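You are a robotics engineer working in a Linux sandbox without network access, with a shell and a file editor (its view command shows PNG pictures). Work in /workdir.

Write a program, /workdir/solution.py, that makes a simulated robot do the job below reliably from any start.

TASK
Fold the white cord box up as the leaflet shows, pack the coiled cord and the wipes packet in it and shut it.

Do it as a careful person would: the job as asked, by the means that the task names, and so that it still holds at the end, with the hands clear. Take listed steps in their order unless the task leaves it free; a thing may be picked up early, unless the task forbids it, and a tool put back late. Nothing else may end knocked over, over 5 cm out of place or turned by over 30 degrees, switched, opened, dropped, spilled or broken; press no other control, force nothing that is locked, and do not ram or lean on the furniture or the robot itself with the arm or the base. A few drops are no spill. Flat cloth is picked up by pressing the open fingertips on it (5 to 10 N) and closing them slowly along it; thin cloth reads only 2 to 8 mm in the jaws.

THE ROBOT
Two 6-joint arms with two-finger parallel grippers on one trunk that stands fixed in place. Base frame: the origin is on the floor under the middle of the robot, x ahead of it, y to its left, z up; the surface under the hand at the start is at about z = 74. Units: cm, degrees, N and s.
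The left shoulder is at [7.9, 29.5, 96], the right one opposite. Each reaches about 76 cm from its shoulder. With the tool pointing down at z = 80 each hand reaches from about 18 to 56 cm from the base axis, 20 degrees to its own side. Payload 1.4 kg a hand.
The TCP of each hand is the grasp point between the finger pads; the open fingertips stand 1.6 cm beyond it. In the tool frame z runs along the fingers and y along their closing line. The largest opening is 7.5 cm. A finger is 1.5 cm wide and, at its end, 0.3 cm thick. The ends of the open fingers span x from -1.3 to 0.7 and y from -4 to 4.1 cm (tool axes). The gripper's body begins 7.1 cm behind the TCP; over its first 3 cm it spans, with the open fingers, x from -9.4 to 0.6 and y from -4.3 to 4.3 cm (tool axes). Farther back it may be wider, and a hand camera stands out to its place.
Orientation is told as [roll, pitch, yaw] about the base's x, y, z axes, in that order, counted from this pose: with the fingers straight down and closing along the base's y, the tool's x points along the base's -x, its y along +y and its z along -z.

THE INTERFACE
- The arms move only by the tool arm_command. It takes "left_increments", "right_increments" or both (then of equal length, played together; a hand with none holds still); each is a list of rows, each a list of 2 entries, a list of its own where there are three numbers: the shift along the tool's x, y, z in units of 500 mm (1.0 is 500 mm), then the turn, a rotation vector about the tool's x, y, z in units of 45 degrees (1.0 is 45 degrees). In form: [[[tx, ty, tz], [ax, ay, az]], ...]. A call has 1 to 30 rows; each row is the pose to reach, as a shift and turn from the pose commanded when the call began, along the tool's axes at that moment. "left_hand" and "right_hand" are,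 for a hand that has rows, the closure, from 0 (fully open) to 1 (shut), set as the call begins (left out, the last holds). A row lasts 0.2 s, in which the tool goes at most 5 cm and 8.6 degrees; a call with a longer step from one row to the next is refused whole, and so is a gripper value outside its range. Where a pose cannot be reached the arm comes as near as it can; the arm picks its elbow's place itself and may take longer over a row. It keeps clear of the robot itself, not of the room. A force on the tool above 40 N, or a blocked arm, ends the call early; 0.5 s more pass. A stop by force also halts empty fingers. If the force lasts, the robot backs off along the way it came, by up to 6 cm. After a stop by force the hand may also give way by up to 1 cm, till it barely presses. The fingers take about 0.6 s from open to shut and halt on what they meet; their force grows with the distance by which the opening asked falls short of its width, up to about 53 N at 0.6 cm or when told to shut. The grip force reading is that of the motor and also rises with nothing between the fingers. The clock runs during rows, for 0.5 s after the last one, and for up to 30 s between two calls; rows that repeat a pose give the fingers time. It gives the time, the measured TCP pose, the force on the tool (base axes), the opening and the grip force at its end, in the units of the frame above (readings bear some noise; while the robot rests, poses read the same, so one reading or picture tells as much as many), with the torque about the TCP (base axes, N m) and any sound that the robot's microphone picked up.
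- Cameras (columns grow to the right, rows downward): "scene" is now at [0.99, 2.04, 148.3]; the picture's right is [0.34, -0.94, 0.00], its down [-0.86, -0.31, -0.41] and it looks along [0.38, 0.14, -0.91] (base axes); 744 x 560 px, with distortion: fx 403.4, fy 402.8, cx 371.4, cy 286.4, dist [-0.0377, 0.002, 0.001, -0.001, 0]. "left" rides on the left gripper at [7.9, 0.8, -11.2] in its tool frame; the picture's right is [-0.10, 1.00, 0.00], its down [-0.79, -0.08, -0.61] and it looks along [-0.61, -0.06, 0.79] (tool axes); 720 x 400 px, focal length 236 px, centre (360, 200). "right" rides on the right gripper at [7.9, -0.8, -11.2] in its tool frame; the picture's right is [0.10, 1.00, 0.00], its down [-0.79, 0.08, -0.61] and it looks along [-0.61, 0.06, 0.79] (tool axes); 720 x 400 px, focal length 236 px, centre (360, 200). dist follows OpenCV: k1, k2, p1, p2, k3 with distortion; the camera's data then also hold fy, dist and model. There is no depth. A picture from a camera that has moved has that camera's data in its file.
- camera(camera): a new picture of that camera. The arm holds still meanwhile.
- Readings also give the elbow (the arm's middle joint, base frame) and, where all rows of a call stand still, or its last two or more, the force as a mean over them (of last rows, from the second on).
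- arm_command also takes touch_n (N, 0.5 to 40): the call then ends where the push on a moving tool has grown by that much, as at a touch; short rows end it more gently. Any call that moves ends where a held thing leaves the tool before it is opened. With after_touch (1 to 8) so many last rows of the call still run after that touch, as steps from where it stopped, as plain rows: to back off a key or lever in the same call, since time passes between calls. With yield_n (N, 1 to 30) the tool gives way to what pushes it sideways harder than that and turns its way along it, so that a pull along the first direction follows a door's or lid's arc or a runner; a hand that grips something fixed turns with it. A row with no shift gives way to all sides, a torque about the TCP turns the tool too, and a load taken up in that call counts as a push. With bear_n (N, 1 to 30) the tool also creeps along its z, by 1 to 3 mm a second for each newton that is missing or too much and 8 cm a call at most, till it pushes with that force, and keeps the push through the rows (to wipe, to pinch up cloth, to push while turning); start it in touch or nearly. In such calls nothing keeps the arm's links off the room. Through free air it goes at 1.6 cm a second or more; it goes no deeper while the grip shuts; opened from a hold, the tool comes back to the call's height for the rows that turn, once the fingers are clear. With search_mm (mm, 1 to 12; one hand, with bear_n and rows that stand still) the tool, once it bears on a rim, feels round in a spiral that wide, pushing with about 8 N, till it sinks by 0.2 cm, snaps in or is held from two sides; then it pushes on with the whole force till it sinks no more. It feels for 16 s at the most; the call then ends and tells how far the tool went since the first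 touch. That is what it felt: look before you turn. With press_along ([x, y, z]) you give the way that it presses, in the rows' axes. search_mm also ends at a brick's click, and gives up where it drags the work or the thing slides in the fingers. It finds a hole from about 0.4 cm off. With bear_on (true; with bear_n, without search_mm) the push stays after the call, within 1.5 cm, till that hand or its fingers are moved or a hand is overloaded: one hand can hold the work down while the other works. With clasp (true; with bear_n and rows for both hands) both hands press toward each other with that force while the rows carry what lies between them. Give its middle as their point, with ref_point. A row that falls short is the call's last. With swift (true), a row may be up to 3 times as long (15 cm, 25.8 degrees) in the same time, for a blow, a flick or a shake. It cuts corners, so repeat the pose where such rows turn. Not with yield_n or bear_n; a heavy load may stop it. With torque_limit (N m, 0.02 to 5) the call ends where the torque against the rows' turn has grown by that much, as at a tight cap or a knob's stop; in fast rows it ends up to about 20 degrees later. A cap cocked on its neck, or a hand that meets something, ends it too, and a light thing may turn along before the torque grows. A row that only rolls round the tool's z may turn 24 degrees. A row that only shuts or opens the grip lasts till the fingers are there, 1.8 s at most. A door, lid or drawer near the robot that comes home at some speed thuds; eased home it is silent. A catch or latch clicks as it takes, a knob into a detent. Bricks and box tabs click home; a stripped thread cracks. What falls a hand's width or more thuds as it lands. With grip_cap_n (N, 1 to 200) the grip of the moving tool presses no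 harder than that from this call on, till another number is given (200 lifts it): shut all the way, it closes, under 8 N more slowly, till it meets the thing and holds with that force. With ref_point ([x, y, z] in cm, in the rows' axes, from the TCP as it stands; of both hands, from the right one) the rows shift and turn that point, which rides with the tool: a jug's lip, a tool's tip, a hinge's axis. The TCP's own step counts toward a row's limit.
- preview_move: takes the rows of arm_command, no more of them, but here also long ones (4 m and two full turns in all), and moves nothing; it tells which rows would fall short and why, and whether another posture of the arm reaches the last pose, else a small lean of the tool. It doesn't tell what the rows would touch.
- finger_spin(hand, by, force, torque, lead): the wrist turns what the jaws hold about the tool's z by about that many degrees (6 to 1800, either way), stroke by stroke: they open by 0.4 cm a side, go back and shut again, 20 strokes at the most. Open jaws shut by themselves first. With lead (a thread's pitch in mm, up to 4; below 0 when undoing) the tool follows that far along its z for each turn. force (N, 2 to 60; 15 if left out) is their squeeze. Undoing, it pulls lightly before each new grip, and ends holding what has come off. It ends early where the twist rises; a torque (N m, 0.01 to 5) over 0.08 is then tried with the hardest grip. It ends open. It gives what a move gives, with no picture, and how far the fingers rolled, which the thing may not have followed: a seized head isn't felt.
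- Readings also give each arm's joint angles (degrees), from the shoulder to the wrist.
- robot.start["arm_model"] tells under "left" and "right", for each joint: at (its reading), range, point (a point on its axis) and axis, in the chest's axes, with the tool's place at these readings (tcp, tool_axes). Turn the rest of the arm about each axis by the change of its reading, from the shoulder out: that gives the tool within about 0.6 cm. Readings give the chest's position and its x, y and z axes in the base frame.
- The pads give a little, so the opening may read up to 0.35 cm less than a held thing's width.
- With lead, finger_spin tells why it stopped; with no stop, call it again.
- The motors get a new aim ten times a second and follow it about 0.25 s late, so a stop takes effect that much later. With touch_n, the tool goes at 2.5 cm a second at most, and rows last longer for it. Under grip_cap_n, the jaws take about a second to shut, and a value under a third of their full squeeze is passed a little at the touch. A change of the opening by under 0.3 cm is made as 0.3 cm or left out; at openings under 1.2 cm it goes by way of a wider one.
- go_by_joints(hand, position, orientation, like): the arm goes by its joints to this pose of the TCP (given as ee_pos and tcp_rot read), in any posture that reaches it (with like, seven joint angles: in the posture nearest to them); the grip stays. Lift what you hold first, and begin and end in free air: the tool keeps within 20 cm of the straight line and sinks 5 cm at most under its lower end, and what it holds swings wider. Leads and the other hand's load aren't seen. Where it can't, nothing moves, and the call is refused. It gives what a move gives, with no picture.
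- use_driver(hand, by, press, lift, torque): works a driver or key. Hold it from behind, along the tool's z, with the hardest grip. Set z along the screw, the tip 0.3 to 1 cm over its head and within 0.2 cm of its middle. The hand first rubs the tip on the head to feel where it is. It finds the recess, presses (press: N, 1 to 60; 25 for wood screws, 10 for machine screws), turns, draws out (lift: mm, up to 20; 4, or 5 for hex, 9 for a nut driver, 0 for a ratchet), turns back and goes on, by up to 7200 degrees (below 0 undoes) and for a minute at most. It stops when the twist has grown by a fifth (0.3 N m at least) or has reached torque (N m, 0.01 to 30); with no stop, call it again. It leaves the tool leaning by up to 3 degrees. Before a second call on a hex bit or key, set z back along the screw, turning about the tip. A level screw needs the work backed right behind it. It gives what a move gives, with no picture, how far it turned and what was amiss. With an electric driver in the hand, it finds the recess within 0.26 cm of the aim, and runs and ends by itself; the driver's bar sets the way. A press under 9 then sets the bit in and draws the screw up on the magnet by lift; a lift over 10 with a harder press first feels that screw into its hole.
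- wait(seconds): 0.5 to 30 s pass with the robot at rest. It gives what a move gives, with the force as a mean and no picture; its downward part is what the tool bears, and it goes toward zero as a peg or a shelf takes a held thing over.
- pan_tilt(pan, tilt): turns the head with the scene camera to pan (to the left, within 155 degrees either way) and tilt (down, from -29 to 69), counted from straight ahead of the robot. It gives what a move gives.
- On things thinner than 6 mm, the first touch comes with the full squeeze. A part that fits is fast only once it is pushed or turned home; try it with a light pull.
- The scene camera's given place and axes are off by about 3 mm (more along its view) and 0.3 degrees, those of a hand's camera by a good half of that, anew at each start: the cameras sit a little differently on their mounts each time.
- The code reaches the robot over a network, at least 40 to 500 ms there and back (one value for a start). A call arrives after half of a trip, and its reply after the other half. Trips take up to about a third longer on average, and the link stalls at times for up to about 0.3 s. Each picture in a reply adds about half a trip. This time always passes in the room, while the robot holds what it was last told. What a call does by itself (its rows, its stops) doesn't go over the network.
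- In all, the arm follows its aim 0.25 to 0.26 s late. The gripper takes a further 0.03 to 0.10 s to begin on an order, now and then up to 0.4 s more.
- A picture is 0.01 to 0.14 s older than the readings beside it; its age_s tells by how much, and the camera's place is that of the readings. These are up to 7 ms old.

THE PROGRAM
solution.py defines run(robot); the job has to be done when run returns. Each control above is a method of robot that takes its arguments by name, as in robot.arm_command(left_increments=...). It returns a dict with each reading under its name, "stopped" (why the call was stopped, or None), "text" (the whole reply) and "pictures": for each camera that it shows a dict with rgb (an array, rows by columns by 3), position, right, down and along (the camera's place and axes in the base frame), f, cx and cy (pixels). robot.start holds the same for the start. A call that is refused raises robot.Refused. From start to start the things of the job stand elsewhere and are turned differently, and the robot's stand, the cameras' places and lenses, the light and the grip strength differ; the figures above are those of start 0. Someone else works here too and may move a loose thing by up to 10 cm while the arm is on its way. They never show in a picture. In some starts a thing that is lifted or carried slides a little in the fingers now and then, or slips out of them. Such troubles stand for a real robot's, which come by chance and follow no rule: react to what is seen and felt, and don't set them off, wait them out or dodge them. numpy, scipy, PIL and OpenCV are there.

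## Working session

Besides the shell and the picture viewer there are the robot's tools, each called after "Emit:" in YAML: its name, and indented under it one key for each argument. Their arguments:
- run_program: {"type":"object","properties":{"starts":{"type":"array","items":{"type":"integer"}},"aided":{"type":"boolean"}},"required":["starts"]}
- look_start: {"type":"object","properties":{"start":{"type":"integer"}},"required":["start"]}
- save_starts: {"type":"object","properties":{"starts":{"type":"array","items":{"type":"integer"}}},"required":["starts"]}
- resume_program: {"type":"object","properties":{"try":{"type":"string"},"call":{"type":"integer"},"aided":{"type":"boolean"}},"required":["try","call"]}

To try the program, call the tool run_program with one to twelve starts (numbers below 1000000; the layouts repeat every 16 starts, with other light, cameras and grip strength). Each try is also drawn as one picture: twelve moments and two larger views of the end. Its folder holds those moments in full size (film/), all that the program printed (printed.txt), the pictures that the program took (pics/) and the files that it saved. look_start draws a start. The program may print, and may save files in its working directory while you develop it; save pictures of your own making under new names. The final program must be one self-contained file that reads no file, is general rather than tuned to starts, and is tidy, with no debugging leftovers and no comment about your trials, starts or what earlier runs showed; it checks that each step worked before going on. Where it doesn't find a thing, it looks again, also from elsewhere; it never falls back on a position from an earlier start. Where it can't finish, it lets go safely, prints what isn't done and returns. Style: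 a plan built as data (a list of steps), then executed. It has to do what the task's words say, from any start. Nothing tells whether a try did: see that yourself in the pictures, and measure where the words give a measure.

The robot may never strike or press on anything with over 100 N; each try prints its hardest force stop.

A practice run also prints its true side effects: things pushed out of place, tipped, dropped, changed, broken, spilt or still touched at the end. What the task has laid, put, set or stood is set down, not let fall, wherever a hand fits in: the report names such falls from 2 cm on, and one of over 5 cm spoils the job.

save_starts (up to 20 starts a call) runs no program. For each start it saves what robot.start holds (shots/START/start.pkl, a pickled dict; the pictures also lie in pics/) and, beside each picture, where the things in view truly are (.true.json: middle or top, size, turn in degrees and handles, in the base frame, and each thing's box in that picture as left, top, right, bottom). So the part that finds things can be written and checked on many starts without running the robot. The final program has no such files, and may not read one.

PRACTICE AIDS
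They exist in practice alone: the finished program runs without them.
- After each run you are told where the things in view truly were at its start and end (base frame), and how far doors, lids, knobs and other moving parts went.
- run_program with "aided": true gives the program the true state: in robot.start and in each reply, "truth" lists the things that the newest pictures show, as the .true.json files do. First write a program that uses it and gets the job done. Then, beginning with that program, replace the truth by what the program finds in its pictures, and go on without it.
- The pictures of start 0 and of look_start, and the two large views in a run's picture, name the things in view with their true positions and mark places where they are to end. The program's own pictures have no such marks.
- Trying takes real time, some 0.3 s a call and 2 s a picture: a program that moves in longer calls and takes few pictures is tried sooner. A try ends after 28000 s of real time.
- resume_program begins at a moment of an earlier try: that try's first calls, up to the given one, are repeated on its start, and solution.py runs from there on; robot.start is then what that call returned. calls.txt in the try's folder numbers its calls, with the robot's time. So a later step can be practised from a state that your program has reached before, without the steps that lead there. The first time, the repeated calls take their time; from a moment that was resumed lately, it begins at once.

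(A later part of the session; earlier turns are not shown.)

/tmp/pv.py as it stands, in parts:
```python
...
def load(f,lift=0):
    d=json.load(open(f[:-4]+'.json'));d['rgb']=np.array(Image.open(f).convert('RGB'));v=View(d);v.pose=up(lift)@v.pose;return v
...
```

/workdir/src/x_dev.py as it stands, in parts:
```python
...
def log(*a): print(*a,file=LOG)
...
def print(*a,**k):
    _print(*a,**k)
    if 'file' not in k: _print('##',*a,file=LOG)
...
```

```bash
cd /workdir && awk '/==== step 19 /{n++} n==1' runs/088_start55/log.txt | cut -c1-200 | tail -32; echo; awk '/==== step 19 /{n++} n==1' runs/088_start61/log.txt | cut -c1-330 | head -60
```

```text
810 shut_lid:1395>tuck_flap:1359  r(-3.5 5.8 5.9) e(0.0 -0.0 -0.1) p(0 0 0) w0.00 | Ls89 Rs89 Lb90 Rb89 F89 T82 I97 B40 Lw92 Rw88 P54 | 33.8 2.9 74.1 y89.6 t0
811 shut_lid:1395>tuck_flap:1360  r(-3.6 5.9 5.0) e(-0.1 0.0 -0.1) p(0 0 -8) w0.00 | Ls89 Rs89 Lb90 Rb89 F90 T82 I97 B40 Lw92 Rw88 P54 | 33.8 2.9 74.1 y89.6 t0
813 shut_lid:1395>tuck_flap:1376  l(-0.3 21.3 10.4) e(-0.3 0.1 -0.2) p(0 0 0) w4.16 | Ls89 Rs89 Lb90 Rb89 F90 T82 I97 B40 Lw92 Rw88 P54 | 33.8 2.9 74.1 y89.6 t0
815 shut_lid:1395>tuck_flap:1377  l(0.1 21.1 10.6) e(0.1 -0.1 0.1) p(0 0 0) w4.16 | Ls89 Rs89 Lb90 Rb89 F90 T82 I97 B40 Lw92 Rw88 P54 | 33.8 2.9 74.1 y89.6 t0
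817 shut_lid:1395>tuck_flap:1378  l(-0.1 9.2 15.8) e(-0.1 0.1 0.1) p(0 0 0) w4.16 | Ls89 Rs89 Lb90 Rb89 F90 T82 I97 B77 D4 Lw92 Rw88 P55 | 33.8 2.9 74.1 y89.6 t0
819 shut_lid:1395>tuck_flap:1382  l(-0.1 5.1 15.7) e(-0.1 -0.0 0.3) p(0 0 0) w3.86 | Ls89 Rs89 Lb90 Rb89 F90 T82 I97 B88 D6 Lw92 Rw88 P57 | 33.8 3.0 74.1 y89.6 t0
821 shut_lid:1395>tuck_flap:1382  l(-0.1 4.8 15.1) e(-0.1 -0.3 -0.3) p(0 -1 -1) w3.89 | Ls89 Rs89 Lb90 Rb89 F90 T82 I97 B88 D7 Lw92 Rw88 P76 | 33.8 3.0 74.1 y89.6 t0
823 shut_lid:1395>tuck_flap:1382  l(-0.0 5.3 15.4) e(-0.0 0.2 -0.0) p(0 0 -1) w3.89 | Ls89 Rs89 Lb90 Rb89 F90 T82 I97 B87 D7 Lw92 Rw88 P69 | 33.8 3.0 74.1 y89.6 t0
825 shut_lid:1395>tuck_flap:1382  l(-0.1 2.7 14.7) e(-0.1 -0.0 -0.0) p(0 0 -1) w3.89 | Ls89 Rs89 Lb90 Rb90 F90 T82 I97 B90 D15 Lw92 Rw88 P71 | 33.8 3.0 74.1 y89.6 t0
827 shut_lid:1395>tuck_flap:1382  l(0.2 1.4 14.4) e(0.2 -0.2 -0.0) p(0 0 -1) w4.88 | Ls89 Rs89 Lb90 Rb90 F90 T82 I97 B90 D19 Lw92 Rw88 P68 | 33.8 3.0 74.1 y89.6 t0
829 shut_lid:1395>tuck_flap:1382  l(0.2 1.8 14.5) e(0.2 0.2 0.0) p(-0 1 -3) w4.88 | Ls89 Rs89 Lb90 Rb90 F90 T82 I97 B90 D17 Lw92 Rw88 P75 | 33.8 3.0 74.1 y89.6 t0
831 shut_lid:1395>tuck_flap:1382  l(0.1 1.6 14.2) e(0.1 0.0 -0.2) p(-0 0 -2) w4.88 | Ls89 Rs89 Lb90 Rb90 F90 T82 I97 B90 D18 Lw92 Rw88 P76 | 33.8 3.0 74.1 y89.6 t0
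833 shut_lid:1395>tuck_flap:1382  l(0.2 1.1 14.0) e(0.2 -0.3 0.1) p(-0 0 -2) w4.36 | Ls89 Rs89 Lb90 Rb90 F90 T82 I97 B90 D24 Lw92 Rw88 P79 | 33.8 3.0 74.1 y89.6 t0
835 shut_lid:1395>tuck_flap:1382  l(0.2 1.3 14.0) e(0.2 -0.1 0.1) p(-0 0 -3) w4.36 | Ls89 Rs89 Lb90 Rb90 F90 T82 I97 B90 D23 Lw92 Rw88 P82 | 33.8 3.0 74.1 y89.6 t0
837 shut_lid:1395>tuck_flap:1382  l(0.2 -0.1 13.0) e(0.2 -0.8 0.0) p(-0 0 -3) w3.86 | Ls89 Rs89 Lb90 Rb90 F90 T82 I97 B90 D31 Lw92 Rw88 P86 | 33.8 3.0 74.1 y89.6 t0
839 shut_lid:1395>tuck_flap:1382  l(0.2 0.8 13.2) e(0.2 0.2 0.2) p(-0 2 -2) w3.89 | Ls89 Rs89 Lb90 Rb89 F90 T82 I97 B88 D31 Lw92 Rw88 P94 | 33.8 3.0 74.1 y89.6 t0
841 shut_lid:1395>tuck_flap:1382  l(0.1 0.6 13.0) e(0.1 -0.1 0.0) p(-1 1 -3) w3.89 | Ls89 Rs89 Lb90 Rb89 F90 T82 I97 B88 D32 Lw92 Rw88 P96 | 33.8 3.0 74.1 y89.6 t0
843 shut_lid:1395>tuck_flap:1382  l(0.1 -1.0 11.5) e(0.1 -0.4 -0.3) p(-1 1 -3) w3.60 | Ls89 Rs89 Lb90 Rb89 F90 T82 I97 B88 D44 Lw92 Rw88 P96 | 33.8 3.0 74.1 y89.6 t0
845 shut_lid:1395>tuck_flap:1382  l(0.0 -0.3 11.9) e(0.0 0.3 0.1) p(-1 2 -2) w3.60 | Ls89 Rs89 Lb90 Rb89 F90 T82 I97 B82 D48 Lw92 Rw88 P96 | 33.8 3.0 74.1 y89.4 t0
847 shut_lid:1395>tuck_flap:1382  l(0.0 -0.5 11.8) e(0.0 0.1 -0.0) p(-1 2 -3) w3.60 | Ls89 Rs89 Lb90 Rb89 F90 T82 I97 B80 D51 Lw92 Rw88 P93 | 33.8 3.0 74.1 y89.4 t0
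849 shut_lid:1395>tuck_flap:1382  l(0.0 -1.5 10.4) e(0.0 0.2 0.3) p(-1 2 -3) w3.56 | Ls89 Rs89 Lb91 Rb90 F90 T82 I97 B80 D61 Lw92 Rw88 P92 | 33.8 3.0 74.1 y89.4 t0
851 shut_lid:1395>tuck_flap:1382  l(-0.0 -1.7 10.2) e(-0.0 0.0 0.1) p(-1 2 -3) w3.60 | Ls89 Rs89 Lb91 Rb90 F90 T82 I97 B80 D61 Lw92 Rw88 P92 | 33.8 3.0 74.1 y89.4 t0
## Could not shut the lid: the left arm cannot reach [33.9  0.9 84.6].
852 let_go:1683  l(0.1 -1.7 10.2) e(0.1 0.1 0.0) p(0 0 0) w3.60 | Ls89 Rs89 Lb91 Rb89 F90 T82 I97 B80 D61 Lw92 Rw88 P91 | 33.8 3.0 74.1 y89.4 t0
853 let_go:1683  r(-3.7 5.7 5.2) e(-0.0 -0.1 0.2) p(0 0 0) w0.00 | Ls89 Rs89 Lb90 Rb89 F90 T82 I97 B81 D61 Lw92 Rw88 P91 | 33.8 3.0 74.1 y89.4 t0
854 let_go:1695  l(0.1 -1.7 10.3) e(0.1 0.0 0.0) p(0 0 0) w7.10 | Ls89 Rs89 Lb90 Rb89 F89 T82 I97 B84 D60 Lw92 Rw88 P73 | 33.8 3.0 74.1 y89.4 t0
855 let_go:1696>withdraw>retreat:991  l(-0.0 -3.5 17.0) e(-0.0 -0.1 -0.0) p(0 0 0) w7.10 | Ls89 Rs89 Lb90 Rb89 F89 T82 I97 B48 D32 Lw92 Rw88 P54 | 33.8 3.0 74.1 y89.4 t0
856 let_go:1696>withdraw>retreat:991  r(-2.8 11.7 8.5) e(0.9 -0.0 -0.1) p(0 0 0) w0.00 | Ls89 Rs89 Lb90 Rb89 F89 T82 I97 B48 D32 Lw92 Rw88 P54 | 33.8 3.0 74.1 y89.4 t0
857 aside:1016>rise>retreat:991  l(-0.0 -3.5 18.7) e(-0.0 -0.1 -0.3) p(0 0 0) w7.10 | Ls89 Rs89 Lb90 Rb89 F89 T82 I97 B48 D32 Lw92 Rw88 P54 | 33.8 3.0 74.1 y89.4 t0
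858 let_go:1697>aside:1018  l(-4.0 31.6 24.4) e(0.0 0.0 0.1) p(0 0 0) w7.10 r(-3.7 38.3 24.3) e(0.1 -0.1 -0.0) p(0 0 0) w0.00 | Lb90 B48 D32 Lw92 Rw88 P54 | 33.8 3.0 74.1 y89.1 t0
==== end 19 False Lb90 B48 D32 Lw92 Rw88 P54 | 33.8 3.0 74.1 y89.1 t0 C(36.6 2.9 75.1 y157 t0) W(28.9 2.3 75.1 y-91 t0)
##   at call 860 Lb90 B48 D32 Lw92 Rw88 P54 | 33.8 3.0 74.1 y89.1 t0

==== step 19 shut the lid call 737 t 1336
738 LOC 33.8 3.7 y90.0 Ls89 Rs89 Lf90 Rf90 Lb90 Rb90 F89 T82 I97 B40 D4 Lw88 Rw89 P50 || Lb91 B42 Lw90 Rw89 P53 | 33.9 4.1 74.1 y90.0 t0 C(36.8 4.2 75.1 y153 t0) W(28.7 3.4 75.1 y88 t0)
739 shut_lid:1395>tuck_flap>approach:1022  r(-5.1 7.9 7.7) e(-1.6 0.9 -1.3) p(0 0 0) w0.00 | Ls89 Rs89 Lf90 Lb91 Rb90 F89 T82 I97 B42 Lw90 P53 | 33.9 4.1 74.1 y89.6 t0
740 LOC 33.8 3.7 y90.0 Ls89 Rs89 Lf90 Rf90 Lb90 Rb90 F89 T82 I97 B41 D4 Lw89 Rw90 P50 || Ls89 Rs89 Lf90 Lb91 Rb90 F89 T82 I97 B42 Lw90 P53 | 33.9 4.1 74.1 y89.6 t0 C(36.8 4.2 75.1 y153 t0) W(28.7 3.4 75.1 y88 t0)
741 shut_lid:1395>tuck_flap:1358  r(-4.4 6.1 5.4) e(-0.9 0.3 -0.6) p(0 0 0) w0.00 | Ls89 Rs89 Lf90 Lb91 Rb90 F89 T82 I97 B42 Lw90 P53 | 33.9 4.1 74.1 y89.6 t0
742 shut_lid:1395>tuck_flap:1359  r(-2.9 5.7 5.9) e(0.6 -0.1 -0.1) p(0 0 0) w0.00 | Ls89 Rs89 Lf90 Lb91 Rb90 F89 T82 I97 B42 Lw90 P53 | 33.9 4.1 74.1 y89.6 t0
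743 shut_lid:1395>tuck_flap:1359  r(-3.4 5.8 6.1) e(0.1 -0.0 0.1) p(0 0 0) w0.00 | Ls89 Rs89 Lf90 Lb91 Rb90 F89 T82 I97 B42 Lw90 P53 | 33.9 4.1 74.1 y89.6 t0
744 shut_lid:1395>tuck_flap:1359  r(-3.7 6.0 5.8) e(-0.2 0.1 -0.2) p(0 0 0) w0.00 | Ls89 Rs89 Lf90 Lb91 Rb90 F89 T82 I97 B42 Lw90 P53 | 33.9 4.1 74.1 y89.6 t0
745 shut_lid:1395>tuck_flap:1359  r(-3.6 5.8 6.0) e(-0.1 -0.0 -0.0) p(0 0 0) w0.00 | Ls89 Rs89 Lf90 Lb91 Rb90 F89 T82 I97 B42 Lw90 P53 | 33.9 4.1 74.1 y89.6 t0
746 shut_lid:1395>tuck_flap:1360  r(-3.3 5.7 5.1) e(0.2 -0.1 0.0) p(0 0 -8) w0.00 | Ls89 Rs89 Lf90 Lb91 Rb90 F90 T82 I97 B42 Lw90 P53 | 33.9 4.1 74.1 y89.6 t0
748 shut_lid:1395>tuck_flap:1376  l(-0.3 20.9 11.0) e(-0.3 0.2 -0.1) p(0 0 0) w4.22 | Ls89 Rs89 Lf91 Lb91 F90 T82 I97 B42 Lw90 Rw89 P53 | 33.9 4.1 74.1 y89.6 t0
750 shut_lid:1395>tuck_flap:1377  l(0.2 20.7 11.2) e(0.2 0.0 0.1) p(0 0 0) w4.22 | Ls89 Rs89 Lf91 Lb91 F90 T82 I97 B42 Lw90 Rw89 P53 | 33.9 4.1 74.1 y89.6 t0
752 shut_lid:1395>tuck_flap:1378  l(-0.1 9.7 15.6) e(-0.1 0.2 -0.1) p(0 0 0) w4.22 | Ls89 Rs89 Lf91 Lb91 F91 T82 I97 B76 D4 Lw90 Rw89 P53 | 33.9 4.1 74.1 y89.8 t0
754 shut_lid:1395>tuck_flap:1382  l(-0.1 5.1 15.8) e(-0.1 -0.0 0.3) p(0 0 0) w3.94 | Ls89 Rs89 Lf91 Lb91 F91 T82 I97 B89 D6 Lw90 Rw89 P54 | 33.9 4.1 74.1 y89.8 t0
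756 shut_lid:1395>tuck_flap:1382  l(-0.1 4.9 15.4) e(-0.1 -0.2 -0.0) p(1 -1 -1) w3.94 | Ls89 Rs89 Lf91 Lb91 F90 T82 I97 B89 D6 Lw90 Rw89 P66 | 33.9 4.1 74.1 y89.8 t0
758 shut_lid:1395>tuck_flap:1382  l(-0.0 2.4 14.8) e(-0.0 -0.2 0.1) p(1 -1 -1) w3.94 | Ls89 Rs89 Lf91 Lb91 F91 T82 I97 B91 D16 Lw90 Rw89 P65 | 33.9 4.1 74.1 y89.8 t0
760 shut_lid:1395>tuck_flap:1382  l(0.1 2.5 15.0) e(0.1 -0.2 0.3) p(0 -0 -2) w3.94 | Ls89 Rs89 Lf91 Lb91 F90 T82 I97 B90 D15 Lw90 Rw89 P65 | 33.9 4.1 74.1 y90.0 t0
762 shut_lid:1395>tuck_flap:1382  l(0.1 2.7 14.7) e(0.1 0.0 -0.0) p(0 1 -1) w3.94 | Ls89 Rs89 Lf91 Lb91 F90 T82 I97 B90 D15 Lw90 Rw89 P73 | 33.9 4.1 74.1 y90.0 t0
764 shut_lid:1395>tuck_flap:1382  l(0.2 1.4 14.6) e(0.2 -0.3 0.1) p(0 1 -1) w4.96 | Ls89 Rs89 Lf91 Lb91 F90 T82 I97 B90 D18 Lw90 Rw89 P70 | 33.9 4.1 74.1 y90.0 t0
766 shut_lid:1395>tuck_flap:1382  l(0.2 1.8 14.5) e(0.2 0.2 0.1) p(-0 1 -3) w4.96 | Ls89 Rs89 Lf91 Lb91 F90 T82 I97 B90 D16 Lw90 Rw89 P78 | 33.9 4.1 74.1 y90.0 t0
768 shut_lid:1395>tuck_flap:1382  l(0.2 1.9 14.2) e(0.2 0.2 -0.3) p(-0 1 -1) w4.96 | Ls89 Rs89 Lf91 Lb91 F90 T82 I97 B90 D16 Lw90 Rw89 P82 | 33.9 4.1 74.1 y90.0 t0
770 shut_lid:1395>tuck_flap:1382  l(0.1 1.7 14.5) e(0.1 0.0 0.1) p(-1 -0 -2) w4.96 | Ls89 Rs89 Lf91 Lb91 F91 T82 I97 B90 D16 Lw90 Rw89 P77 | 33.9 4.1 74.1 y90.0 t0
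772 shut_lid:1395>tuck_flap:1382  l(-0.0 0.7 14.1) e(-0.0 -0.7 0.2) p(-1 -0 -2) w4.35 | Ls89 Rs89 Lf91 Lb91 F90 T82 I97 B90 D22 Lw90 Rw89 P78 | 33.9 4.1 74.1 y90.0 t0
774 shut_lid:1395>tuck_flap:1382  l(-0.0 1.4 14.0) e(-0.0 -0.0 0.1) p(-1 1 -4) w4.39 | Ls89 Rs89 Lf91 Lb91 F90 T82 I97 B90 D20 Lw90 Rw89 P88 | 33.9 4.1 74.1 y90.0 t0
776 shut_lid:1395>tuck_flap:1382  l(-0.2 0.5 12.8) e(-0.2 -0.2 -0.2) p(-1 1 -4) w3.84 | Ls89 Rs89 Lf91 Lb91 F90 T82 I97 B89 D28 Lw90 Rw89 P104 | 33.9 4.1 74.1 y90.0 t0
778 shut_lid:1395>tuck_flap:1382  l(-0.0 0.9 13.0) e(-0.0 0.3 -0.0) p(-0 2 -3) w3.84 | Ls89 Rs89 Lf91 Lb91 F90 T82 I97 B88 D28 Lw90 Rw89 P105 | 33.9 4.1 74.1 y90.0 t0
780 shut_lid:1395>tuck_flap:1382  l(-0.1 0.7 13.0) e(-0.1 0.1 0.1) p(-0 1 -4) w3.84 | Ls89 Rs89 Lf91 Lb91 F90 T82 I97 B88 D28 Lw90 Rw89 P104 | 33.9 4.1 74.1 y90.0 t0
782 shut_lid:1395>tuck_flap:1382  l(-0.1 -0.8 11.7) e(-0.1 -0.2 -0.2) p(-0 1 -4) w3.57 | Ls89 Rs89 Lf91 Lb91 F90 T82 I97 B90 D37 Lw90 Rw89 P107 | 33.9 4.1 74.1 y90.0 t0
784 shut_lid:1395>tuck_flap:1382  l(-0.0 -0.5 11.8) e(-0.0 0.1 -0.0) p(0 2 -3) w3.57 | Ls89 Rs89 Lf91 Lb91 F90 T82 I97 B89 D39 Lw90 Rw89 P107 | 33.9 4.1 74.1 y90.0 t0
786 shut_lid:1395>tuck_flap:1382  l(-0.1 -1.8 10.1) e(-0.1 -0.1 -0.1) p(0 2 -3) w3.60 | Ls89 Rs89 Lf91 Lb91 F90 T82 I97 B86 D54 Lw90 Rw89 P103 | 33.9 4.1 74.1 y90.0 t0
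788 shut_lid:1395>tuck_flap:1382  l(-0.1 -2.1 9.0) e(-0.1 -0.1 0.0) p(0 2 -3) w3.60 | Ls89 Rs89 Lf91 Lb89 F90 T82 I97 B83 D65 Lw90 Rw89 P101 | 33.9 4.1 74.1 y90.0 t0
790 shut_lid:1395>tuck_flap:1382  l(-0.0 -2.3 8.0) e(-0.0 -0.3 0.1) p(0 2 -3) w4.05 | Ls89 Rs89 Lf91 Lb89 F90 T82 I97 B84 D70 Lw90 Rw89 P100 | 33.9 4.1 74.1 y89.8 t0
792 shut_lid:1395>tuck_flap:1382  l(-0.1 -2.4 7.1) e(-0.1 -0.4 -0.8) p(0 2 -4) w4.05 | Ls89 Rs89 Lf91 Lb89 F90 T82 I97 B85 D75 Lw90 Rw89 P101 | 33.9 4.1 74.1 y89.8 t0
794 shut_lid:1395>tuck_flap:1382  l(-0.1 -2.2 7.8) e(-0.1 -0.2 -0.0) p(0 3 0) w4.05 | Ls89 Rs89 Lf91 Lb89 F90 T82 I97 B84 D72 Lw89 Rw89 P101 | 33.9 4.1 74.1 y89.8 t0
796 shut_lid:1395>tuck_flap:1382  l(-0.1 -1.8 7.0) e(-0.1 0.2 0.0) p(0 3 0) w4.45 | Ls89 Rs89 Lf91 Lb89 F90 T82 I97 B85 D75 Lw89 Rw89 P113 | 33.9 4.1 74.1 y89.8 t0
798 shut_lid:1395>tuck_flap:1382  l(-0.1 -1.5 6.3) e(-0.1 0.3 0.4) p(0 3 0) w5.17 | Ls89 Rs89 Lf91 Lb89 F90 T82 I97 B85 D74 Lw89 Rw89 P111 | 33.9 4.1 74.1 y89.8 t0
   SHORT 800 time: 1100.8 / left_ee_pos: [33.68, 1.66, 81.94] / left_tcp_rot: [19.8, -2.3, -2.4] / left_ft_force: [-1.9, 0.0, 4.3] / left_ft_torque: [0.05, 0.09, -0.04] / left_gripper_width: 5.13 / left_grasp_force: 1.1 / left_joint angles: [47.5, 54.4, 0.0, 64.1, 74.3, 105.4, 47.3] / left_elbow: [21.8, 12.7, 111.4] / left hand 
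800 shut_lid:1395>tuck_flap:1382  l(-0.1 -1.1 6.3) e(-0.1 0.7 0.3) p(1 2 -0) w5.13 | Ls89 Rs89 Lf91 Lb89 F90 T82 I97 B85 D73 Lw89 Rw89 P118 | 33.9 4.1 74.1 y89.8 t0
## Could not shut the lid: a move was cut short: left hand out of reach, approached as far as the arm can: row 1 (row 1: the arm would meet the other arm; short by 0.3 cm and 0.0 degrees).
801 let_go:1683  l(-0.2 -1.3 6.3) e(-0.1 -0.2 0.1) p(0 0 0) w5.13 | Ls89 Rs89 Lf91 Lb89 F90 T82 I97 B85 D73 Lw89 Rw89 P118 | 33.9 4.1 74.1 y89.8 t0
   SHORT 802 time: 1102.7 / left_ee_pos: [33.57, 1.42, 82.01] / left_tcp_rot: [19.4, -2.3, -2.5] / left_ft_force: [-0.2, -0.6, 0.9] / left_ft_torque: [0.06, 0.0, -0.08] / left_gripper_width: 5.13 / left_grasp_force: 2.0 / left_joint angles: [47.8, 54.3, 0.0, 64.0, 74.2, 105.1, 47.3] / left_elbow: [21.72, 12.62, 111.41] / right_e
802 let_go:1683  r(-3.2 5.7 5.2) e(0.0 0.0 0.1) p(0 0 0) w0.00 | Ls89 Rs89 Lf91 Lb89 F90 T82 I97 B85 D73 Lw89 Rw89 P118 | 33.9 4.1 74.1 y89.8 t0
## Could not let go: a move was cut short: right hand out of reach, approached as far as the arm can: row 2 (row 2: the arm would meet the other arm; short by 1.5 cm and 3.0 degrees).
803 let_go:1695  l(-0.2 -1.5 6.3) e(-0.0 -0.1 -0.0) p(0 0 0) w7.51 | Ls89 Rs89 Lf91 Lb89 F90 T82 I97 B84 D68 Lw89 Rw89 P78 | 33.9 4.1 74.1 y89.8 t0
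   SHORT 804 time: 1105.0 / left_ee_pos: [33.55, 1.31, 81.98] / left_tcp_rot: [19.1, -2.3, -2.4] / left_ft_force: [3.3, -1.5, 2.0] / left_ft_torque: [0.12, 0.07, -0.03] / left_gripper_width: 7.51 / left_grasp_force: 0.1 / left_joint angles: [47.8, 54.3, 0.0, 64.0, 74.0, 104.9, 47.3] / left_elbow: [21.72, 12.62, 111.41] / left ha
804 let_go:1696>withdraw>retreat:991  l(-0.2 -1.5 6.3) e(-0.0 2.3 -6.6) p(0 0 0) w7.51 | Ls89 Rs89 Lf91 Lb89 F90 T82 I97 B84 D68 Lw89 Rw89 P78 | 33.9 4.1 74.1 y89.8 t0
## Could not let go: a move was cut short: left hand out of reach, approached as far as the arm can: row 1 (row 1: the arm would meet the other arm; short by 1.7 cm and 1.0 degrees).
805 let_go:1695  l(-0.2 -1.5 6.3) e(0.0 0.0 0.0) p(0 0 0) w7.51 | Ls89 Rs89 Lf91 Lb89 F90 T82 I97 B84 D68 Lw89 Rw89 P78 | 33.9 4.1 74.1 y89.8 t0
   SHORT 806 time: 1107.1 / left_ee_pos: [33.55, 1.31, 81.98] / left_tcp_rot: [19.1, -2.3, -2.4] / left_ft_force: [2.7, -1.8, 1.7] / left_ft_torque: [0.13, 0.09, -0.05] / left_gripper_width: 7.51 / left_grasp_force: 0.0 / left_joint angles: [47.8, 54.3, 0.0, 64.0, 74.0, 104.9, 47.3] / left_elbow: [21.72, 12.62, 111.41] / left ha
806 let_go:1696>withdraw>retreat:991  l(-0.2 -1.5 6.3) e(-0.0 2.4 -6.6) p(0 0 0) w7.51 | Ls89 Rs89 Lf91 Lb89 F90 T82 I97 B84 D68 Lw89 Rw89 P78 | 33.9 4.2 74.1 y89.8 t0
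## Could not let go: a move was cut short: left hand out of reach, approached as far as the arm can: row 1 (row 1: the arm would meet the other arm; short by 1.7 cm and 1.0 degrees).
807 let_go:1695  l(-0.2 -1.5 6.3) e(0.0 0.0 0.0) p(0 0 0) w7.51 | Ls89 Rs89 Lf91 Lb89 F90 T82 I97 B84 D68 Lw89 Rw89 P78 | 33.9 4.2 74.1 y89.8 t0
   SHORT 808 time: 1109.2 / left_ee_pos: [33.55, 1.31, 81.99] / left_tcp_rot: [19.1, -2.3, -2.4] / left_ft_force: [3.5, -2.8, 1.2] / left_ft_torque: [0.09, 0.05, -0.02] / left_gripper_width: 7.51 / left_grasp_force: 0.1 / left_joint angles: [47.8, 54.3, 0.0, 64.0, 74.0, 104.9, 47.3] / left_elbow: [21.72, 12.62, 111.41] / left ha
808 let_go:1696>withdraw>retreat:991  l(-0.2 -1.5 6.3) e(-0.0 2.4 -6.6) p(0 0 0) w7.51 | Ls89 Rs89 Lf91 Lb89 F90 T82 I97 B84 D68 Lw89 Rw89 P78 | 33.9 4.2 74.1 y89.8 t0
## Could not let go: a move was cut short: left hand out of reach, approached as far as the arm can: row 1 (row 1: the arm would meet the other arm; short by 1.8 cm and 1.0 degrees).
==== end 19 False Lb89 Rb89 B38 D31 Lw89 Rw89 P51 | 33.8 4.3 74.1 y90.0 t0 C(36.7 4.4 75.1 y154 t0) W(28.7 3.5 75.1 y89 t0)
##   at call 810 Lb89 Rb89 B38 D31 Lw89 Rw89 P51 | 33.8 4.3 74.1 y90.0 t0
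```

```bash
cd /workdir && awk '/==== step 14 /{n++} n==1' runs/088_start55/log.txt | grep -A12 -B6 -m1 SHORT | cut -c1-700 | sed 's/ \/ .*SENT/ SENT/'; grep -c "other arm" runs/088*/log.txt
```

```text
632 fold_wing:1314  l(-10.9 15.9 8.7) e(-0.5 0.8 -0.1) p(0 0 0) w6.50 | Ls89 Rs89 Lf90 Rf90 Lb91 Rb89 F89 T82 I97 B45 P-3 | 43.7 -8.9 74.1 y97.2 t0
634 fold_wing:1315  l(-10.4 14.7 9.9) e(-0.2 0.3 0.4) p(0 0 0) w0.20 | Ls89 Rs89 Lf90 Rf90 Lb91 Rb89 F89 T82 I97 B42 Lw25 P-3 | 43.7 -8.9 74.1 y96.9 t0
636 fold_wing:1316  l(-10.4 14.7 10.0) e(-0.2 0.3 0.5) p(0 0 0) w0.20 | Ls89 Rs89 Lf90 Rf90 Lb91 Rb89 F89 T82 I97 B42 Lw25 P-3 | 43.7 -8.9 74.1 y96.8 t0
638 fold_wing:1319  l(-6.2 9.5 12.8) e(0.5 -0.5 0.6) p(0 0 0) w0.20 | Ls89 Lf90 Rf90 Lb91 Rb89 F89 T82 I97 B60 D7 Lw119 P-3 | 43.7 -8.9 74.1 y96.8 t0
640 fold_wing:1321  l(-5.1 10.8 12.2) e(0.6 -0.1 0.6) p(0 0 0) w0.20 | Ls89 Lf90 Rf90 Lb91 Rb89 F89 T82 I97 B59 D7 Lw154 P-16 | 43.8 -8.9 74.1 y96.9 t0
643 fold_wing:1324  l(-8.0 14.2 10.7) e(-0.0 0.8 0.1) p(0 0 0) w0.20 | Ls89 Lf90 Rf90 Lb91 Rb89 F89 T82 I97 B40 Lw92 P-6 | 43.7 -8.8 74.1 y97.7 t0
   SHORT 645 time: 969.5 / left_ee_pos: [34.03, 5.28, 85.54] / left_tcp_rot: [-1.9, -39.9, -79.0] / left_ft_force: [-0.6, 0.3, 0.2] / left_mean force: [-0.43, 0.54, 0.05] / left_ft_torque: [0.01, -0.04, 0.0] / left_gripper_width: 3.0 / left_grasp_force: 0.0 / left_joint angles: [32.7, 12.9, 0.0, 124.9, 13.6, 60.9, -39.4] / left_elbow: [12.59, 25.69, 121.7] / left hand out of reach, approached as far as the arm can: row 1 (row 1: the arm can't take that pose from this posture; short by 0.0 cm and 4.0 degrees) / right_ee_pos: [41.84, -9.37, 75.79] / right_tcp_rot: [29.3, 2.6, 6.6] / right_ft_force: [-0.5, 0.0, 21.8] / right_mean force: [-0.17, -0.31, 21.0] / right_ft_torque: [0.04, -0.23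, 0.02
645 fold_wing:1325  l(-8.1 14.3 10.6) e(-0.1 0.9 0.0) p(0 0 0) w3.00 | Ls89 Lf90 Rf90 Lb91 Rb89 F89 T82 I97 B39 Lw92 P-6 | 43.7 -8.8 74.1 y97.7 t0
647 fold_wing:1326>withdraw>retreat:991  l(-7.2 18.3 16.9) e(0.7 -1.0 0.9) p(0 0 0) w3.00 | Ls89 Rs89 Lf90 Rf90 Lb91 Rb89 F89 T82 I97 B39 Lw92 P-6 | 43.7 -8.8 74.1 y97.8 t0
649 aside:1016>rise>retreat:991  l(-7.1 18.1 19.9) e(0.9 -1.2 0.9) p(0 0 0) w3.00 | Ls89 Rs89 Lf90 Rf90 Lb91 Rb89 F89 T82 I97 B39 Lw92 P-6 | 43.7 -8.8 74.1 y97.8 t0
650 rise:996>retreat>ease:984  r(-1.6 -0.9 0.4) e(-0.1 -0.1 0.1) p(0 0 0) w0.00 | Ls89 Rs89 Lf90 Rf90 Lb91 Rb89 F89 T82 I97 B39 Lw92 P-6 | 43.7 -8.8 74.1 y97.8 t0
651 aside:1016>rise>retreat:991  r(-1.2 -0.9 7.9) e(0.3 -0.1 -0.1) p(0 0 0) w0.00 | Ls89 Rs89 Lf90 Rf90 Lb91 Rb89 F89 T82 I97 B39 Lw92 P-6 | 43.7 -8.8 74.1 y97.8 t0
   SHORT 652 time: 979.5 / left_ee_pos: [30.78, 30.19, 102.4] / left_tcp_rot: [3.8, 1.6, -8.5] / left_ft_force: [-5.9, 0.6, -4.5] / left_ft_torque: [-0.07, -0.05, -0.04] / left_gripper_width: 3.0 / left_grasp_force: 0.0 / left_joint angles: [3.1, 5.9, 0.0, 88.7, 86.6, 93.9, -5.3] / left_elbow: [10.68, 29.7, 122.29] / left hand out of reach, approached as far as the arm can: row 13 (row 13: joint 4 at its end (1 is at the shoulder); short by 0.8 cm and 3.0 degrees) / right_ee_pos: [29.59, -35.85, 100.06] / right_tcp_rot: [2.9, 1.3, -1.6] / right_ft_force: [0.0, 0.5, -2.9] / right_ft_torque: [0.04, -0.03, -0.08] / right_gripper_width: 0.0 / right_grasp_force: 41.1 / right_joint angles: [-13.5,
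652 fold_wing:1328>confirm>aside:1018  l(-7.7 40.2 26.6) e(0.1 -4.6 2.3) p(0 0 0) w3.00 r(-17.5 24.7 24.6) e(-0.3 0.2 0.2) p(0 0 0) w0.00 | Ls89 Lf90 F89 T82 I97 Lw92 Rw88 P-6 | 43.7 -8.8 74.1 y97.5 t0
## Could not fold the lid's left wing: a move was cut short: left hand out of reach, approached as far as the arm can: row 13 (row 13: joint 4 at its end (1 is at the shoulder); short by 0.8 cm and 3.0 degrees).
   SHORT 653 time: 980.5 / left_ee_pos: [30.49, 31.0, 102.23] / left_tcp_rot: [4.1, 3.0, -5.8] / left_ft_force: [-3.6, -0.3, -1.8] / left_ft_torque: [-0.03, -0.05, -0.07] / left_gripper_width: 3.0 / left_grasp_force: 0.0 / left_joint angles: [1.4, 6.5, 0.0, 88.7, 87.4, 94.3, -4.4] / left_elbow: [11.01, 29.91, 122.18] / left hand out of reach, approached as far as the arm can: row 1 (row 1: joint 4 at its end (1 is at the shoulder); short by 0.7 cm and 3.0 degrees) / right_ee_pos: [30.25, -36.44, 99.78] / right_tcp_rot: [1.3, 0.2, -1.6] / right_ft_force: [-0.3, 0.0, 1.6] / right_ft_torque: [0.07, 0.04, 0.01] / right_gripper_width: 0.0 / right_grasp_force: 41.9 / right_joint angles: [-13.6, 5.
653 let_go:1697>aside:1018  l(-7.9 41.1 26.5) e(-0.1 -3.8 2.1) p(0 0 0) w3.00 r(-16.9 25.4 24.3) e(0.4 0.9 -0.0) p(0 0 0) w0.00 | Ls89 Lf90 F89 T82 I97 Lw92 Rw88 P-6 | 43.7 -8.8 74.1 y97.5 t0
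## Could not let go: a move was cut short: left hand out of reach, approached as far as the arm can: row 1 (row 1: joint 4 at its end (1 is at the shoulder); short by 0.7 cm and 3.0 degrees).
   SHORT 654 time: 981.6 / left_ee_pos: [30.59, 32.09, 101.31] / left_tcp_rot: [3.9, 5.4, -2.6] / left_ft_force: [-0.8, -0.9, 0.5] / left_ft_torque: [0.04, -0.05, -0.06] / left_gripper_width: 3.0 / left_grasp_force: 0.2 / left_joint angles: [-1.3, 8.9, 0.0, 88.7, 87.5, 94.3, -3.9] / left_elbow: [12.1, 30.1, 122.1] / left hand out of reach, approached as far as the arm can: row 2 (row 2: joint 4 at its end (1 is at the shoulder); short by 1.2 cm and 5.0 degrees) / right_ee_pos: [30.24, -36.53, 98.5] / right_tcp_rot: [1.5, 2.7, -2.2] / right_ft_force: [0.7, 0.7, 2.6] / right_ft_torque: [0.02, 0.06, 0.03] / right_gripper_width: 0.0 / right_grasp_force: 41.5 / right_joint angles: [-13.7, 7.4, 0.
runs/088_start54/log.txt:0
runs/088_start55/log.txt:0
runs/088_start57/log.txt:0
runs/088_start59/log.txt:0
runs/088_start60/log.txt:0
runs/088_start61/log.txt:10
runs/088_start62/log.txt:0
runs/088_start63/log.txt:0
runs/088_start64/log.txt:0
runs/088_start65/log.txt:0
runs/088_start66/log.txt:1
runs/088_start67/log.txt:0
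```

```bash
cd /workdir && grep -h PREVIEW runs/088_start55/log.txt runs/088_start66/log.txt runs/088_start61/log.txt | cut -c1-500; grep -h "SHORT 645" runs/088_start55/log.txt | cut -c600-; grep -h "SHORT" runs/0[78]*/log.txt | grep -o "out of reach[^/]*" | sed 's/[0-9.]\+/N/g' | sort | uniq -c; grep -l "can't take that pose" runs/0[6-8]*/log.txt; python3 - <<'E'
import pickle
s=pickle.load(open('/workdir/shots/0/start.pkl','rb'));print(s['arm_model']['left']['range'])
E
```

```text
   PREVIEW 158 every row is in reach
   PREVIEW 154 every row is in reach
   PREVIEW 805 left hand would fall short: row 2, 3 (row 2: the arm would meet the other arm; short by 0.9 cm and 1.0 degrees; no clear posture reaches the last pose from here; it does with the tool turned by [-15.0, 1.0, 0.0] degrees about the base axes)
   PREVIEW 144 every row is in reach
rce: [-0.5, 0.0, 21.8] / right_mean force: [-0.17, -0.31, 21.0] / right_ft_torque: [0.04, -0.23, 0.02] / right_gripper_width: 0.0 / right_grasp_force: 41.4 / right_joint angles: [17.4, 52.2, 0.0, 87.3, 37.0, 60.8, 12.4] / right_elbow: [27.81, -23.19, 112.2] / left joints allow a turn about the tool's z of: [80.0, -160.0] / chest position: [-0.03, 0.01, 96.01] / chest axes: [[1.0, 0.0, 0.0003], [0.0, 1.0, 0.0], [-0.0003, 0.0, 1.0]] / head pan, tilt: [3.0, 60.0] SENT {'left': array([ 31.6,  11.5, 129.6,   4.3,  56.5, -39.8]), 'right': array([17.6, 58. , 90.2, 34. , 70.7, 10.4])}
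      6 out of reach, approached as far as the arm can: row N (row N: joint N at its end (N is at the shoulder); short by N cm and N degrees) 
      3 out of reach, approached as far as the arm can: row N (row N: the arm can't take that pose from this posture; short by N cm and N degrees) 
     18 out of reach, approached as far as the arm can: row N (row N: the arm would meet the other arm; short by N cm and N degrees) 
      1 out of reach, approached as far as the arm can: row N (row N: the arm would meet the robot's body; short by N cm and N degrees) 
runs/066_start14/log.txt
runs/078_start39/log.txt
runs/079_start39/log.txt
runs/088_start55/log.txt
[[-148.0, 173.0], [-88.0, 118.0], [0.0, 0.0], [2.0, 175.0], [-88.0, 88.0], [2.0, 178.0], [-118.0, 118.0]]
```

```bash
cd /workdir && awk '/==== step 13 /{n++} n==1' runs/088_start55/log.txt | awk '/==== step 14 /{n++} n==1' | head -28 | cut -c1-140; for r in 066_start14 078_start39; do grep -B3 -A4 -m1 "can't take that pose" runs/$r/log.txt | sed 's/left_ft_force.*left_joint angles/ J/; s/right_ee_pos.*SENT/ SENT/' | cut -c1-480; done
```

```text
==== step 14 fold the lid's left wing call 588 t 1077
589 LOC 43.7 -8.4 y97.6 Ls89 Rs89 Lf90 Rf90 Lb90 Rb90 F89 T82 I97 B46 D-3 Rw88 || Ls89 Lf90 F89 T82 I97 P-3 | 43.7 -9.0 74.1 y97.1 t0 C(47.0
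590 fold_wing:1299>hold>approach:1022  r(-1.9 -0.3 7.7) e(-0.4 0.5 -0.3) p(0 0 0) w0.00 | Ls89 Rs89 Lf90 Rf90 Lb91 Rb89 F89 T82 I97 B45 | 43
591 LOC 43.8 -8.4 y97.7 Ls89 Rs89 Lf90 Rf90 Lb90 Rb90 F89 T82 I97 B46 D-3 Rw88 || Ls89 Rs89 Lf90 Rf90 Lb91 Rb89 F89 T82 I97 B45 | 43.7 -9.0 
592 hold:1031>hold_at_once>bear_down:1041  r(-2.1 -0.6 1.9) e(-0.6 0.2 -0.1) p(0 0 0) w0.00 | Ls89 Rs89 Lf90 Rf90 Lb91 Rb89 F89 T82 I97 B45 
593 hold:1031>hold_at_once>bear_down:1042  r(-1.6 -0.5 0.1) e(-0.1 0.3 -0.2) p(0 0 -20) w0.00 | Ls89 Rs89 Lf90 Rf90 Lb91 Rb89 F89 T82 I97 B4
594 LOC 43.8 -8.4 y97.8 Ls89 Rs89 Lf90 Rf90 Lb90 Rb90 F89 T82 I97 B46 D-3 Rw88 || Ls89 Rs89 Lf90 Rf90 Lb91 Rb89 F89 T82 I97 B45 | 43.7 -9.0 
596 fold_wing:1311  l(-10.7 20.4 13.6) e(-0.3 0.2 0.1) p(0 0 0) w6.50 | Ls89 Rs89 Lf90 Rf90 Lb91 Rb89 F89 T82 I97 B45 P-3 | 43.7 -9.0 74.1 y
598 fold_wing:1313  l(-10.9 18.4 11.5) e(-0.5 0.4 -0.0) p(0 0 0) w6.50 | Ls89 Rs89 Lf90 Rf90 Lb91 Rb89 F89 T82 I97 B45 P-3 | 43.7 -9.0 74.1 
600 fold_wing:1314  l(-11.1 18.8 10.8) e(-0.7 0.8 -0.7) p(0 0 0) w6.50 | Ls89 Rs89 Lf90 Rf90 Lb91 Rb89 F89 T82 I97 B45 P-3 | 43.7 -9.0 74.1 
602 fold_wing:1314  l(-11.1 18.8 10.8) e(-0.7 0.8 -0.7) p(0 0 0) w6.50 | Ls89 Rs89 Lf90 Rf90 Lb91 Rb89 F89 T82 I97 B45 P-3 | 43.7 -9.0 74.1 
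604 fold_wing:1314  l(-11.1 18.8 10.8) e(-0.7 0.8 -0.8) p(0 0 0) w6.50 | Ls89 Rs89 Lf90 Rf90 Lb91 Rb89 F89 T82 I97 B45 P-3 | 43.7 -9.0 74.1 
606 fold_wing:1314  l(-10.8 18.6 11.5) e(-0.4 0.5 -0.0) p(0 0 0) w6.50 | Ls89 Rs89 Lf90 Rf90 Lb91 Rb89 F89 T82 I97 B45 P-3 | 43.7 -9.0 74.1 
608 fold_wing:1314  l(-10.9 18.7 11.1) e(-0.5 0.6 -0.4) p(0 0 0) w6.50 | Ls89 Rs89 Lf90 Rf90 Lb91 Rb89 F89 T82 I97 B45 P-3 | 43.7 -9.0 74.1 
610 fold_wing:1313  l(-11.5 17.4 9.4) e(-1.1 0.8 -0.8) p(0 0 0) w6.50 | Ls89 Rs89 Lf90 Rf90 Lb91 Rb89 F89 T82 I97 B45 P-3 | 43.7 -9.0 74.1 y
612 fold_wing:1314  l(-11.1 17.4 9.2) e(-0.7 0.8 -0.9) p(0 0 0) w6.50 | Ls89 Rs89 Lf90 Rf90 Lb91 Rb89 F89 T82 I97 B45 P-3 | 43.7 -9.0 74.1 y
614 fold_wing:1314  l(-11.0 17.4 9.3) e(-0.6 0.9 -0.9) p(0 0 0) w6.50 | Ls89 Rs89 Lf90 Rf90 Lb91 Rb89 F89 T82 I97 B45 P-3 | 43.7 -9.0 74.1 y
616 fold_wing:1314  l(-11.0 17.4 9.3) e(-0.6 0.9 -0.9) p(0 0 0) w6.50 | Ls89 Rs89 Lf90 Rf90 Lb91 Rb89 F89 T82 I97 B45 P-3 | 43.7 -9.0 74.1 y
618 fold_wing:1314  l(-11.0 17.4 9.3) e(-0.6 0.9 -0.9) p(0 0 0) w6.50 | Ls89 Rs89 Lf90 Rf90 Lb91 Rb89 F89 T82 I97 B45 P-3 | 43.7 -9.0 74.1 y
620 fold_wing:1314  l(-11.0 17.5 9.3) e(-0.6 0.9 -0.9) p(0 0 0) w6.50 | Ls89 Rs89 Lf90 Rf90 Lb91 Rb89 F89 T82 I97 B45 P-3 | 43.7 -9.0 74.1 y
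622 fold_wing:1313  l(-10.7 15.4 8.5) e(-0.3 0.3 -0.3) p(0 0 0) w6.50 | Ls89 Rs89 Lf90 Rf90 Lb91 Rb89 F89 T82 I97 B45 | 43.7 -9.0 74.1 y97.2
624 fold_wing:1314  l(-10.4 15.4 8.6) e(-0.0 0.3 -0.2) p(0 0 0) w6.50 | Ls89 Rs89 Lf90 Rf90 Lb91 Rb89 F89 T82 I97 B45 | 43.7 -8.9 74.1 y97.2
626 fold_wing:1314  l(-11.0 16.2 7.9) e(-0.6 1.1 -0.9) p(0 0 0) w6.50 | Ls89 Rs89 Lf90 Rf90 Lb91 Rb89 F89 T82 I97 B45 | 43.7 -8.9 74.1 y97.2
628 fold_wing:1314  l(-11.1 16.2 7.8) e(-0.7 1.1 -0.9) p(0 0 0) w6.50 | Ls89 Rs89 Lf90 Rf90 Lb91 Rb89 F89 T82 I97 B45 | 43.7 -8.9 74.1 y97.2
630 fold_wing:1314  l(-11.2 16.3 7.6) e(-0.8 1.2 -1.2) p(0 0 0) w6.50 | Ls89 Rs89 Lf90 Rf90 Lb91 Rb89 F89 T82 I97 B45 | 43.7 -8.9 74.1 y97.2
632 fold_wing:1314  l(-10.9 15.9 8.7) e(-0.5 0.8 -0.1) p(0 0 0) w6.50 | Ls89 Rs89 Lf90 Rf90 Lb91 Rb89 F89 T82 I97 B45 P-3 | 43.7 -8.9 74.1 y
634 fold_wing:1315  l(-10.4 14.7 9.9) e(-0.2 0.3 0.4) p(0 0 0) w0.20 | Ls89 Rs89 Lf90 Rf90 Lb91 Rb89 F89 T82 I97 B42 Lw25 P-3 | 43.7 -8.9 74
636 fold_wing:1316  l(-10.4 14.7 10.0) e(-0.2 0.3 0.5) p(0 0 0) w0.20 | Ls89 Rs89 Lf90 Rf90 Lb91 Rb89 F89 T82 I97 B42 Lw25 P-3 | 43.7 -8.9 7
362 roll_front_wall:1124>seat_tabs:1132  l(-4.0 34.8 24.3) e(-0.1 0.1 -0.0) p(0 0 0) w0.00 r(0.2 5.7 1.8) e(0.2 -0.3 0.1) p(0 0 0) w0.86 | Ls88 Rs88 Lf90 Rf90 Lb91 Rb89 F90 T72 I109 | 32.2 0.8 74.2 y87.3 t0
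363 roll_front_wall:1124>seat_tabs:1133  r(0.2 5.8 1.7) e(0.2 -0.2 -0.0) p(0 0 -10) w0.86 | Ls88 Rs88 Lf90 Rf90 Lb91 Rb89 F90 T72 I108 | 32.2 0.7 74.2 y87.3 t1
364 roll_front_wall:1124>seat_tabs:1134  r(0.1 5.7 1.8) e(0.1 -0.3 0.1) p(0 0 -10) w1.26 | Ls88 Rs88 Lf90 Rf90 Lb91 Rb89 F90 T70 I108 | 32.2 0.7 74.2 y87.3 t0
## Could not roll the front wall over the ears: a move was cut short: right hand out of reach, approached as far as the arm can: row 1 (row 1: the arm can't take that pose from this posture; short by 0.0 cm and 4.0 degrees).
365 let_go:1520  r(0.1 5.7 1.8) e(-0.0 -0.0 0.0) p(0 0 0) w4.76 | Ls88 Rs88 Lf90 Rf90 Lb91 Rb89 F90 T70 I108 | 32.2 0.7 74.2 y87.3 t0
366 let_go:1521>withdraw:935  r(-0.0 7.5 6.9) e(-0.1 1.7 -1.9) p(0 0 0) w4.76 | Ls88 Rs88 Lf90 Rf90 Lb91 Rb89 F90 T70 I108 | 32.2 0.7 74.2 y87.3 t0
367 let_go:1522>aside:943  l(-3.7 34.6 24.4) e(0.1 -0.1 0.0) p(0 0 0) w0.00 r(-0.6 37.2 22.4) e(0.1 1.9 -2.0) p(0 0 0) w4.76 | T70 | 32.2 0.7 74.2 y87.2 t0
==== end 11 False T70 | 32.2 0.7 74.2 y87.2 t0 W(52.4 -18.0 74.8 y180 t0)
459 fold_wing:1244  l(6.0 11.0 11.7) e(0.3 0.6 -0.2) p(0 0 0) w0.22 | Ls89 Lf90 Rf90 Lb91 Rb90 F90 T81 I98 B59 D4 Rw149 P-17 | 43.6 -8.1 74.2 y98.3 t0
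461 fold_wing:1247  l(8.0 14.0 10.1) e(0.1 1.1 -0.8) p(0 0 0) w0.18 | Ls89 Rs89 Lf90 Rf90 Lb91 Rb90 F90 T81 I98 B44 D-5 Rw90 | 43.6 -8.0 74.1 y97.6 t0
462 fold_wing:1248  l(8.1 14.1 10.1) e(0.1 1.2 -0.8) p(0 0 0) w3.00 | Ls89 Lf90 Rf90 Lb91 Rb90 F90 T81 I98 B44 D-2 Rw89 P-6 | 43.5 -8.0 74.1 y97.7 t0
## Could not fold the lid's right wing: a move was cut short: left hand out of reach, approached as far as the arm can: row 1 (row 1: the arm can't take that pose from this posture; short by 0.0 cm and 3.0 degrees).
463 let_go:1601  l(8.0 14.1 10.1) e(-0.0 -0.0 -0.0) p(0 0 0) w6.51 | Ls89 Lf90 Rf90 Lb91 Rb90 F90 T81 I98 B44 D-2 Rw89 P-6 | 43.5 -8.0 74.1 y97.7 t0
464 let_go:1602>withdraw>retreat:950  l(9.1 17.3 15.6) e(1.1 -1.3 0.1) p(0 0 0) w6.51 | Ls89 Rs89 Lf90 Rf90 Lb91 Rb90 F90 T81 I98 B44 Rw89 P-6 | 43.5 -8.0 74.1 y97.6 t0
465 let_go:1602>withdraw>retreat:950  r(-1.3 2.4 6.1) e(0.3 -0.0 -0.2) p(0 0 0) w0.00 | Ls89 Rs89 Lf90 Rf90 Lb91 Rb90 F90 T81 I98 B44 Rw89 P-6 | 43.5 -8.0 74.1 y97.6 t0
466 aside:975>rise>retreat:950  l(9.3 17.2 19.3) e(1.2 -1.4 0.3) p(0 0 0) w6.51 | Ls89 Rs89 Lf90 Rf90 Lb91 Rb90 F90 T81 I98 B44 Rw89 P-6 | 43.5 -8.0 74.1 y97.6 t0
```

```bash
cd /workdir && cat /tmp/pv.py; python3 - <<'E'
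import re,glob,numpy as np
for f in sorted(glob.glob('/workdir/runs/08[68]*/log.txt')):
    out=[]
    for l in open(f):
        if re.search(r'aside:\d+  ',l):
            for h,e in re.findall(r' ([lr])\([^)]*\) e\(([^)]*)\)',l):
                n=np.linalg.norm([float(x) for x in e.split()])
                if n>1.0: out.append((l.split()[0],h,round(n,1)))
    print(f[14:26],out)
E
```

```text
import json,glob,pickle,sys
from PIL import Image
exec(open('/workdir/final.py').read())
np.set_printoptions(precision=2,suppress=True)
def load(f,lift=0):
    d=json.load(open(f[:-4]+'.json'));d['rgb']=np.array(Image.open(f).convert('RGB'));v=View(d);v.pose=up(lift)@v.pose;return v
def state(run,i): return pickle.load(open('/workdir/runs/%s/ck_%02d.pkl'%(run,i),'rb'))
def pic_at(run,n):
    cams=[int(l.split()[0]) for l in open('/workdir/runs/%s/calls.txt'%run) if l.split()[-1].startswith('camera') or ' camera' in l]
    fs=[f for f in sorted(glob.glob('/workdir/runs/%s/pics/*.png'%run),key=lambda f:int(f.split('/')[-1].split('_')[0])) if not f.split('/')[-1].startswith('000')]
    assert len(cams)==len(fs),(len(cams),len(fs))
    return [f for c,f in zip(cams,fs) if c<=n][-1]
def mkjob(st):
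    job=Job.__new__(Job);job.__dict__.update(st['job']);job.view=None
    job.table=Table.__new__(Table);job.table.__dict__.update(st['table'])
    rig=job.rig=Rig.__new__(Rig);rig.__dict__.update(st['rig']);rig.arms={}
    for s,d in st['arms'].items():
        rig.arms[s]=Arm.__new__(Arm);rig.arms[s].__dict__.update(d)
    return job
086_start44/ []
086_start45/ []
086_start47/ []
086_start48/ []
086_start49/ []
086_start50/ [('340', 'l', np.float64(3.8)), ('340', 'r', np.float64(2.1)), ('341', 'l', np.float64(1.5)), ('341', 'r', np.float64(1.2)), ('370', 'l', np.float64(3.7)), ('370', 'r', np.float64(1.4)), ('371', 'l', np.float64(1.3)), ('371', 'r', np.float64(1.0))]
086_start51/ []
086_start52/ [('393', 'r', np.float64(10.8)), ('438', 'l', np.float64(3.4)), ('438', 'r', np.float64(8.5))]
086_start53/ []
086_start56/ []
086_start57/ []
086_start58/ []
088_start54/ []
088_start55/ [('587', 'l', np.float64(2.3)), ('652', 'l', np.float64(5.1)), ('653', 'l', np.float64(4.3)), ('654', 'l', np.float64(3.0)), ('654', 'r', np.float64(1.7)), ('655', 'r', np.float64(1.4))]
088_start57/ []
088_start59/ []
088_start60/ []
088_start61/ []
088_start62/ [('797', 'r', np.float64(1.1))]
088_start63/ [('475', 'l', np.float64(1.1))]
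088_start64/ []
088_start65/ [('837', 'r', np.float64(1.2))]
088_start66/ []
088_start67/ []
```

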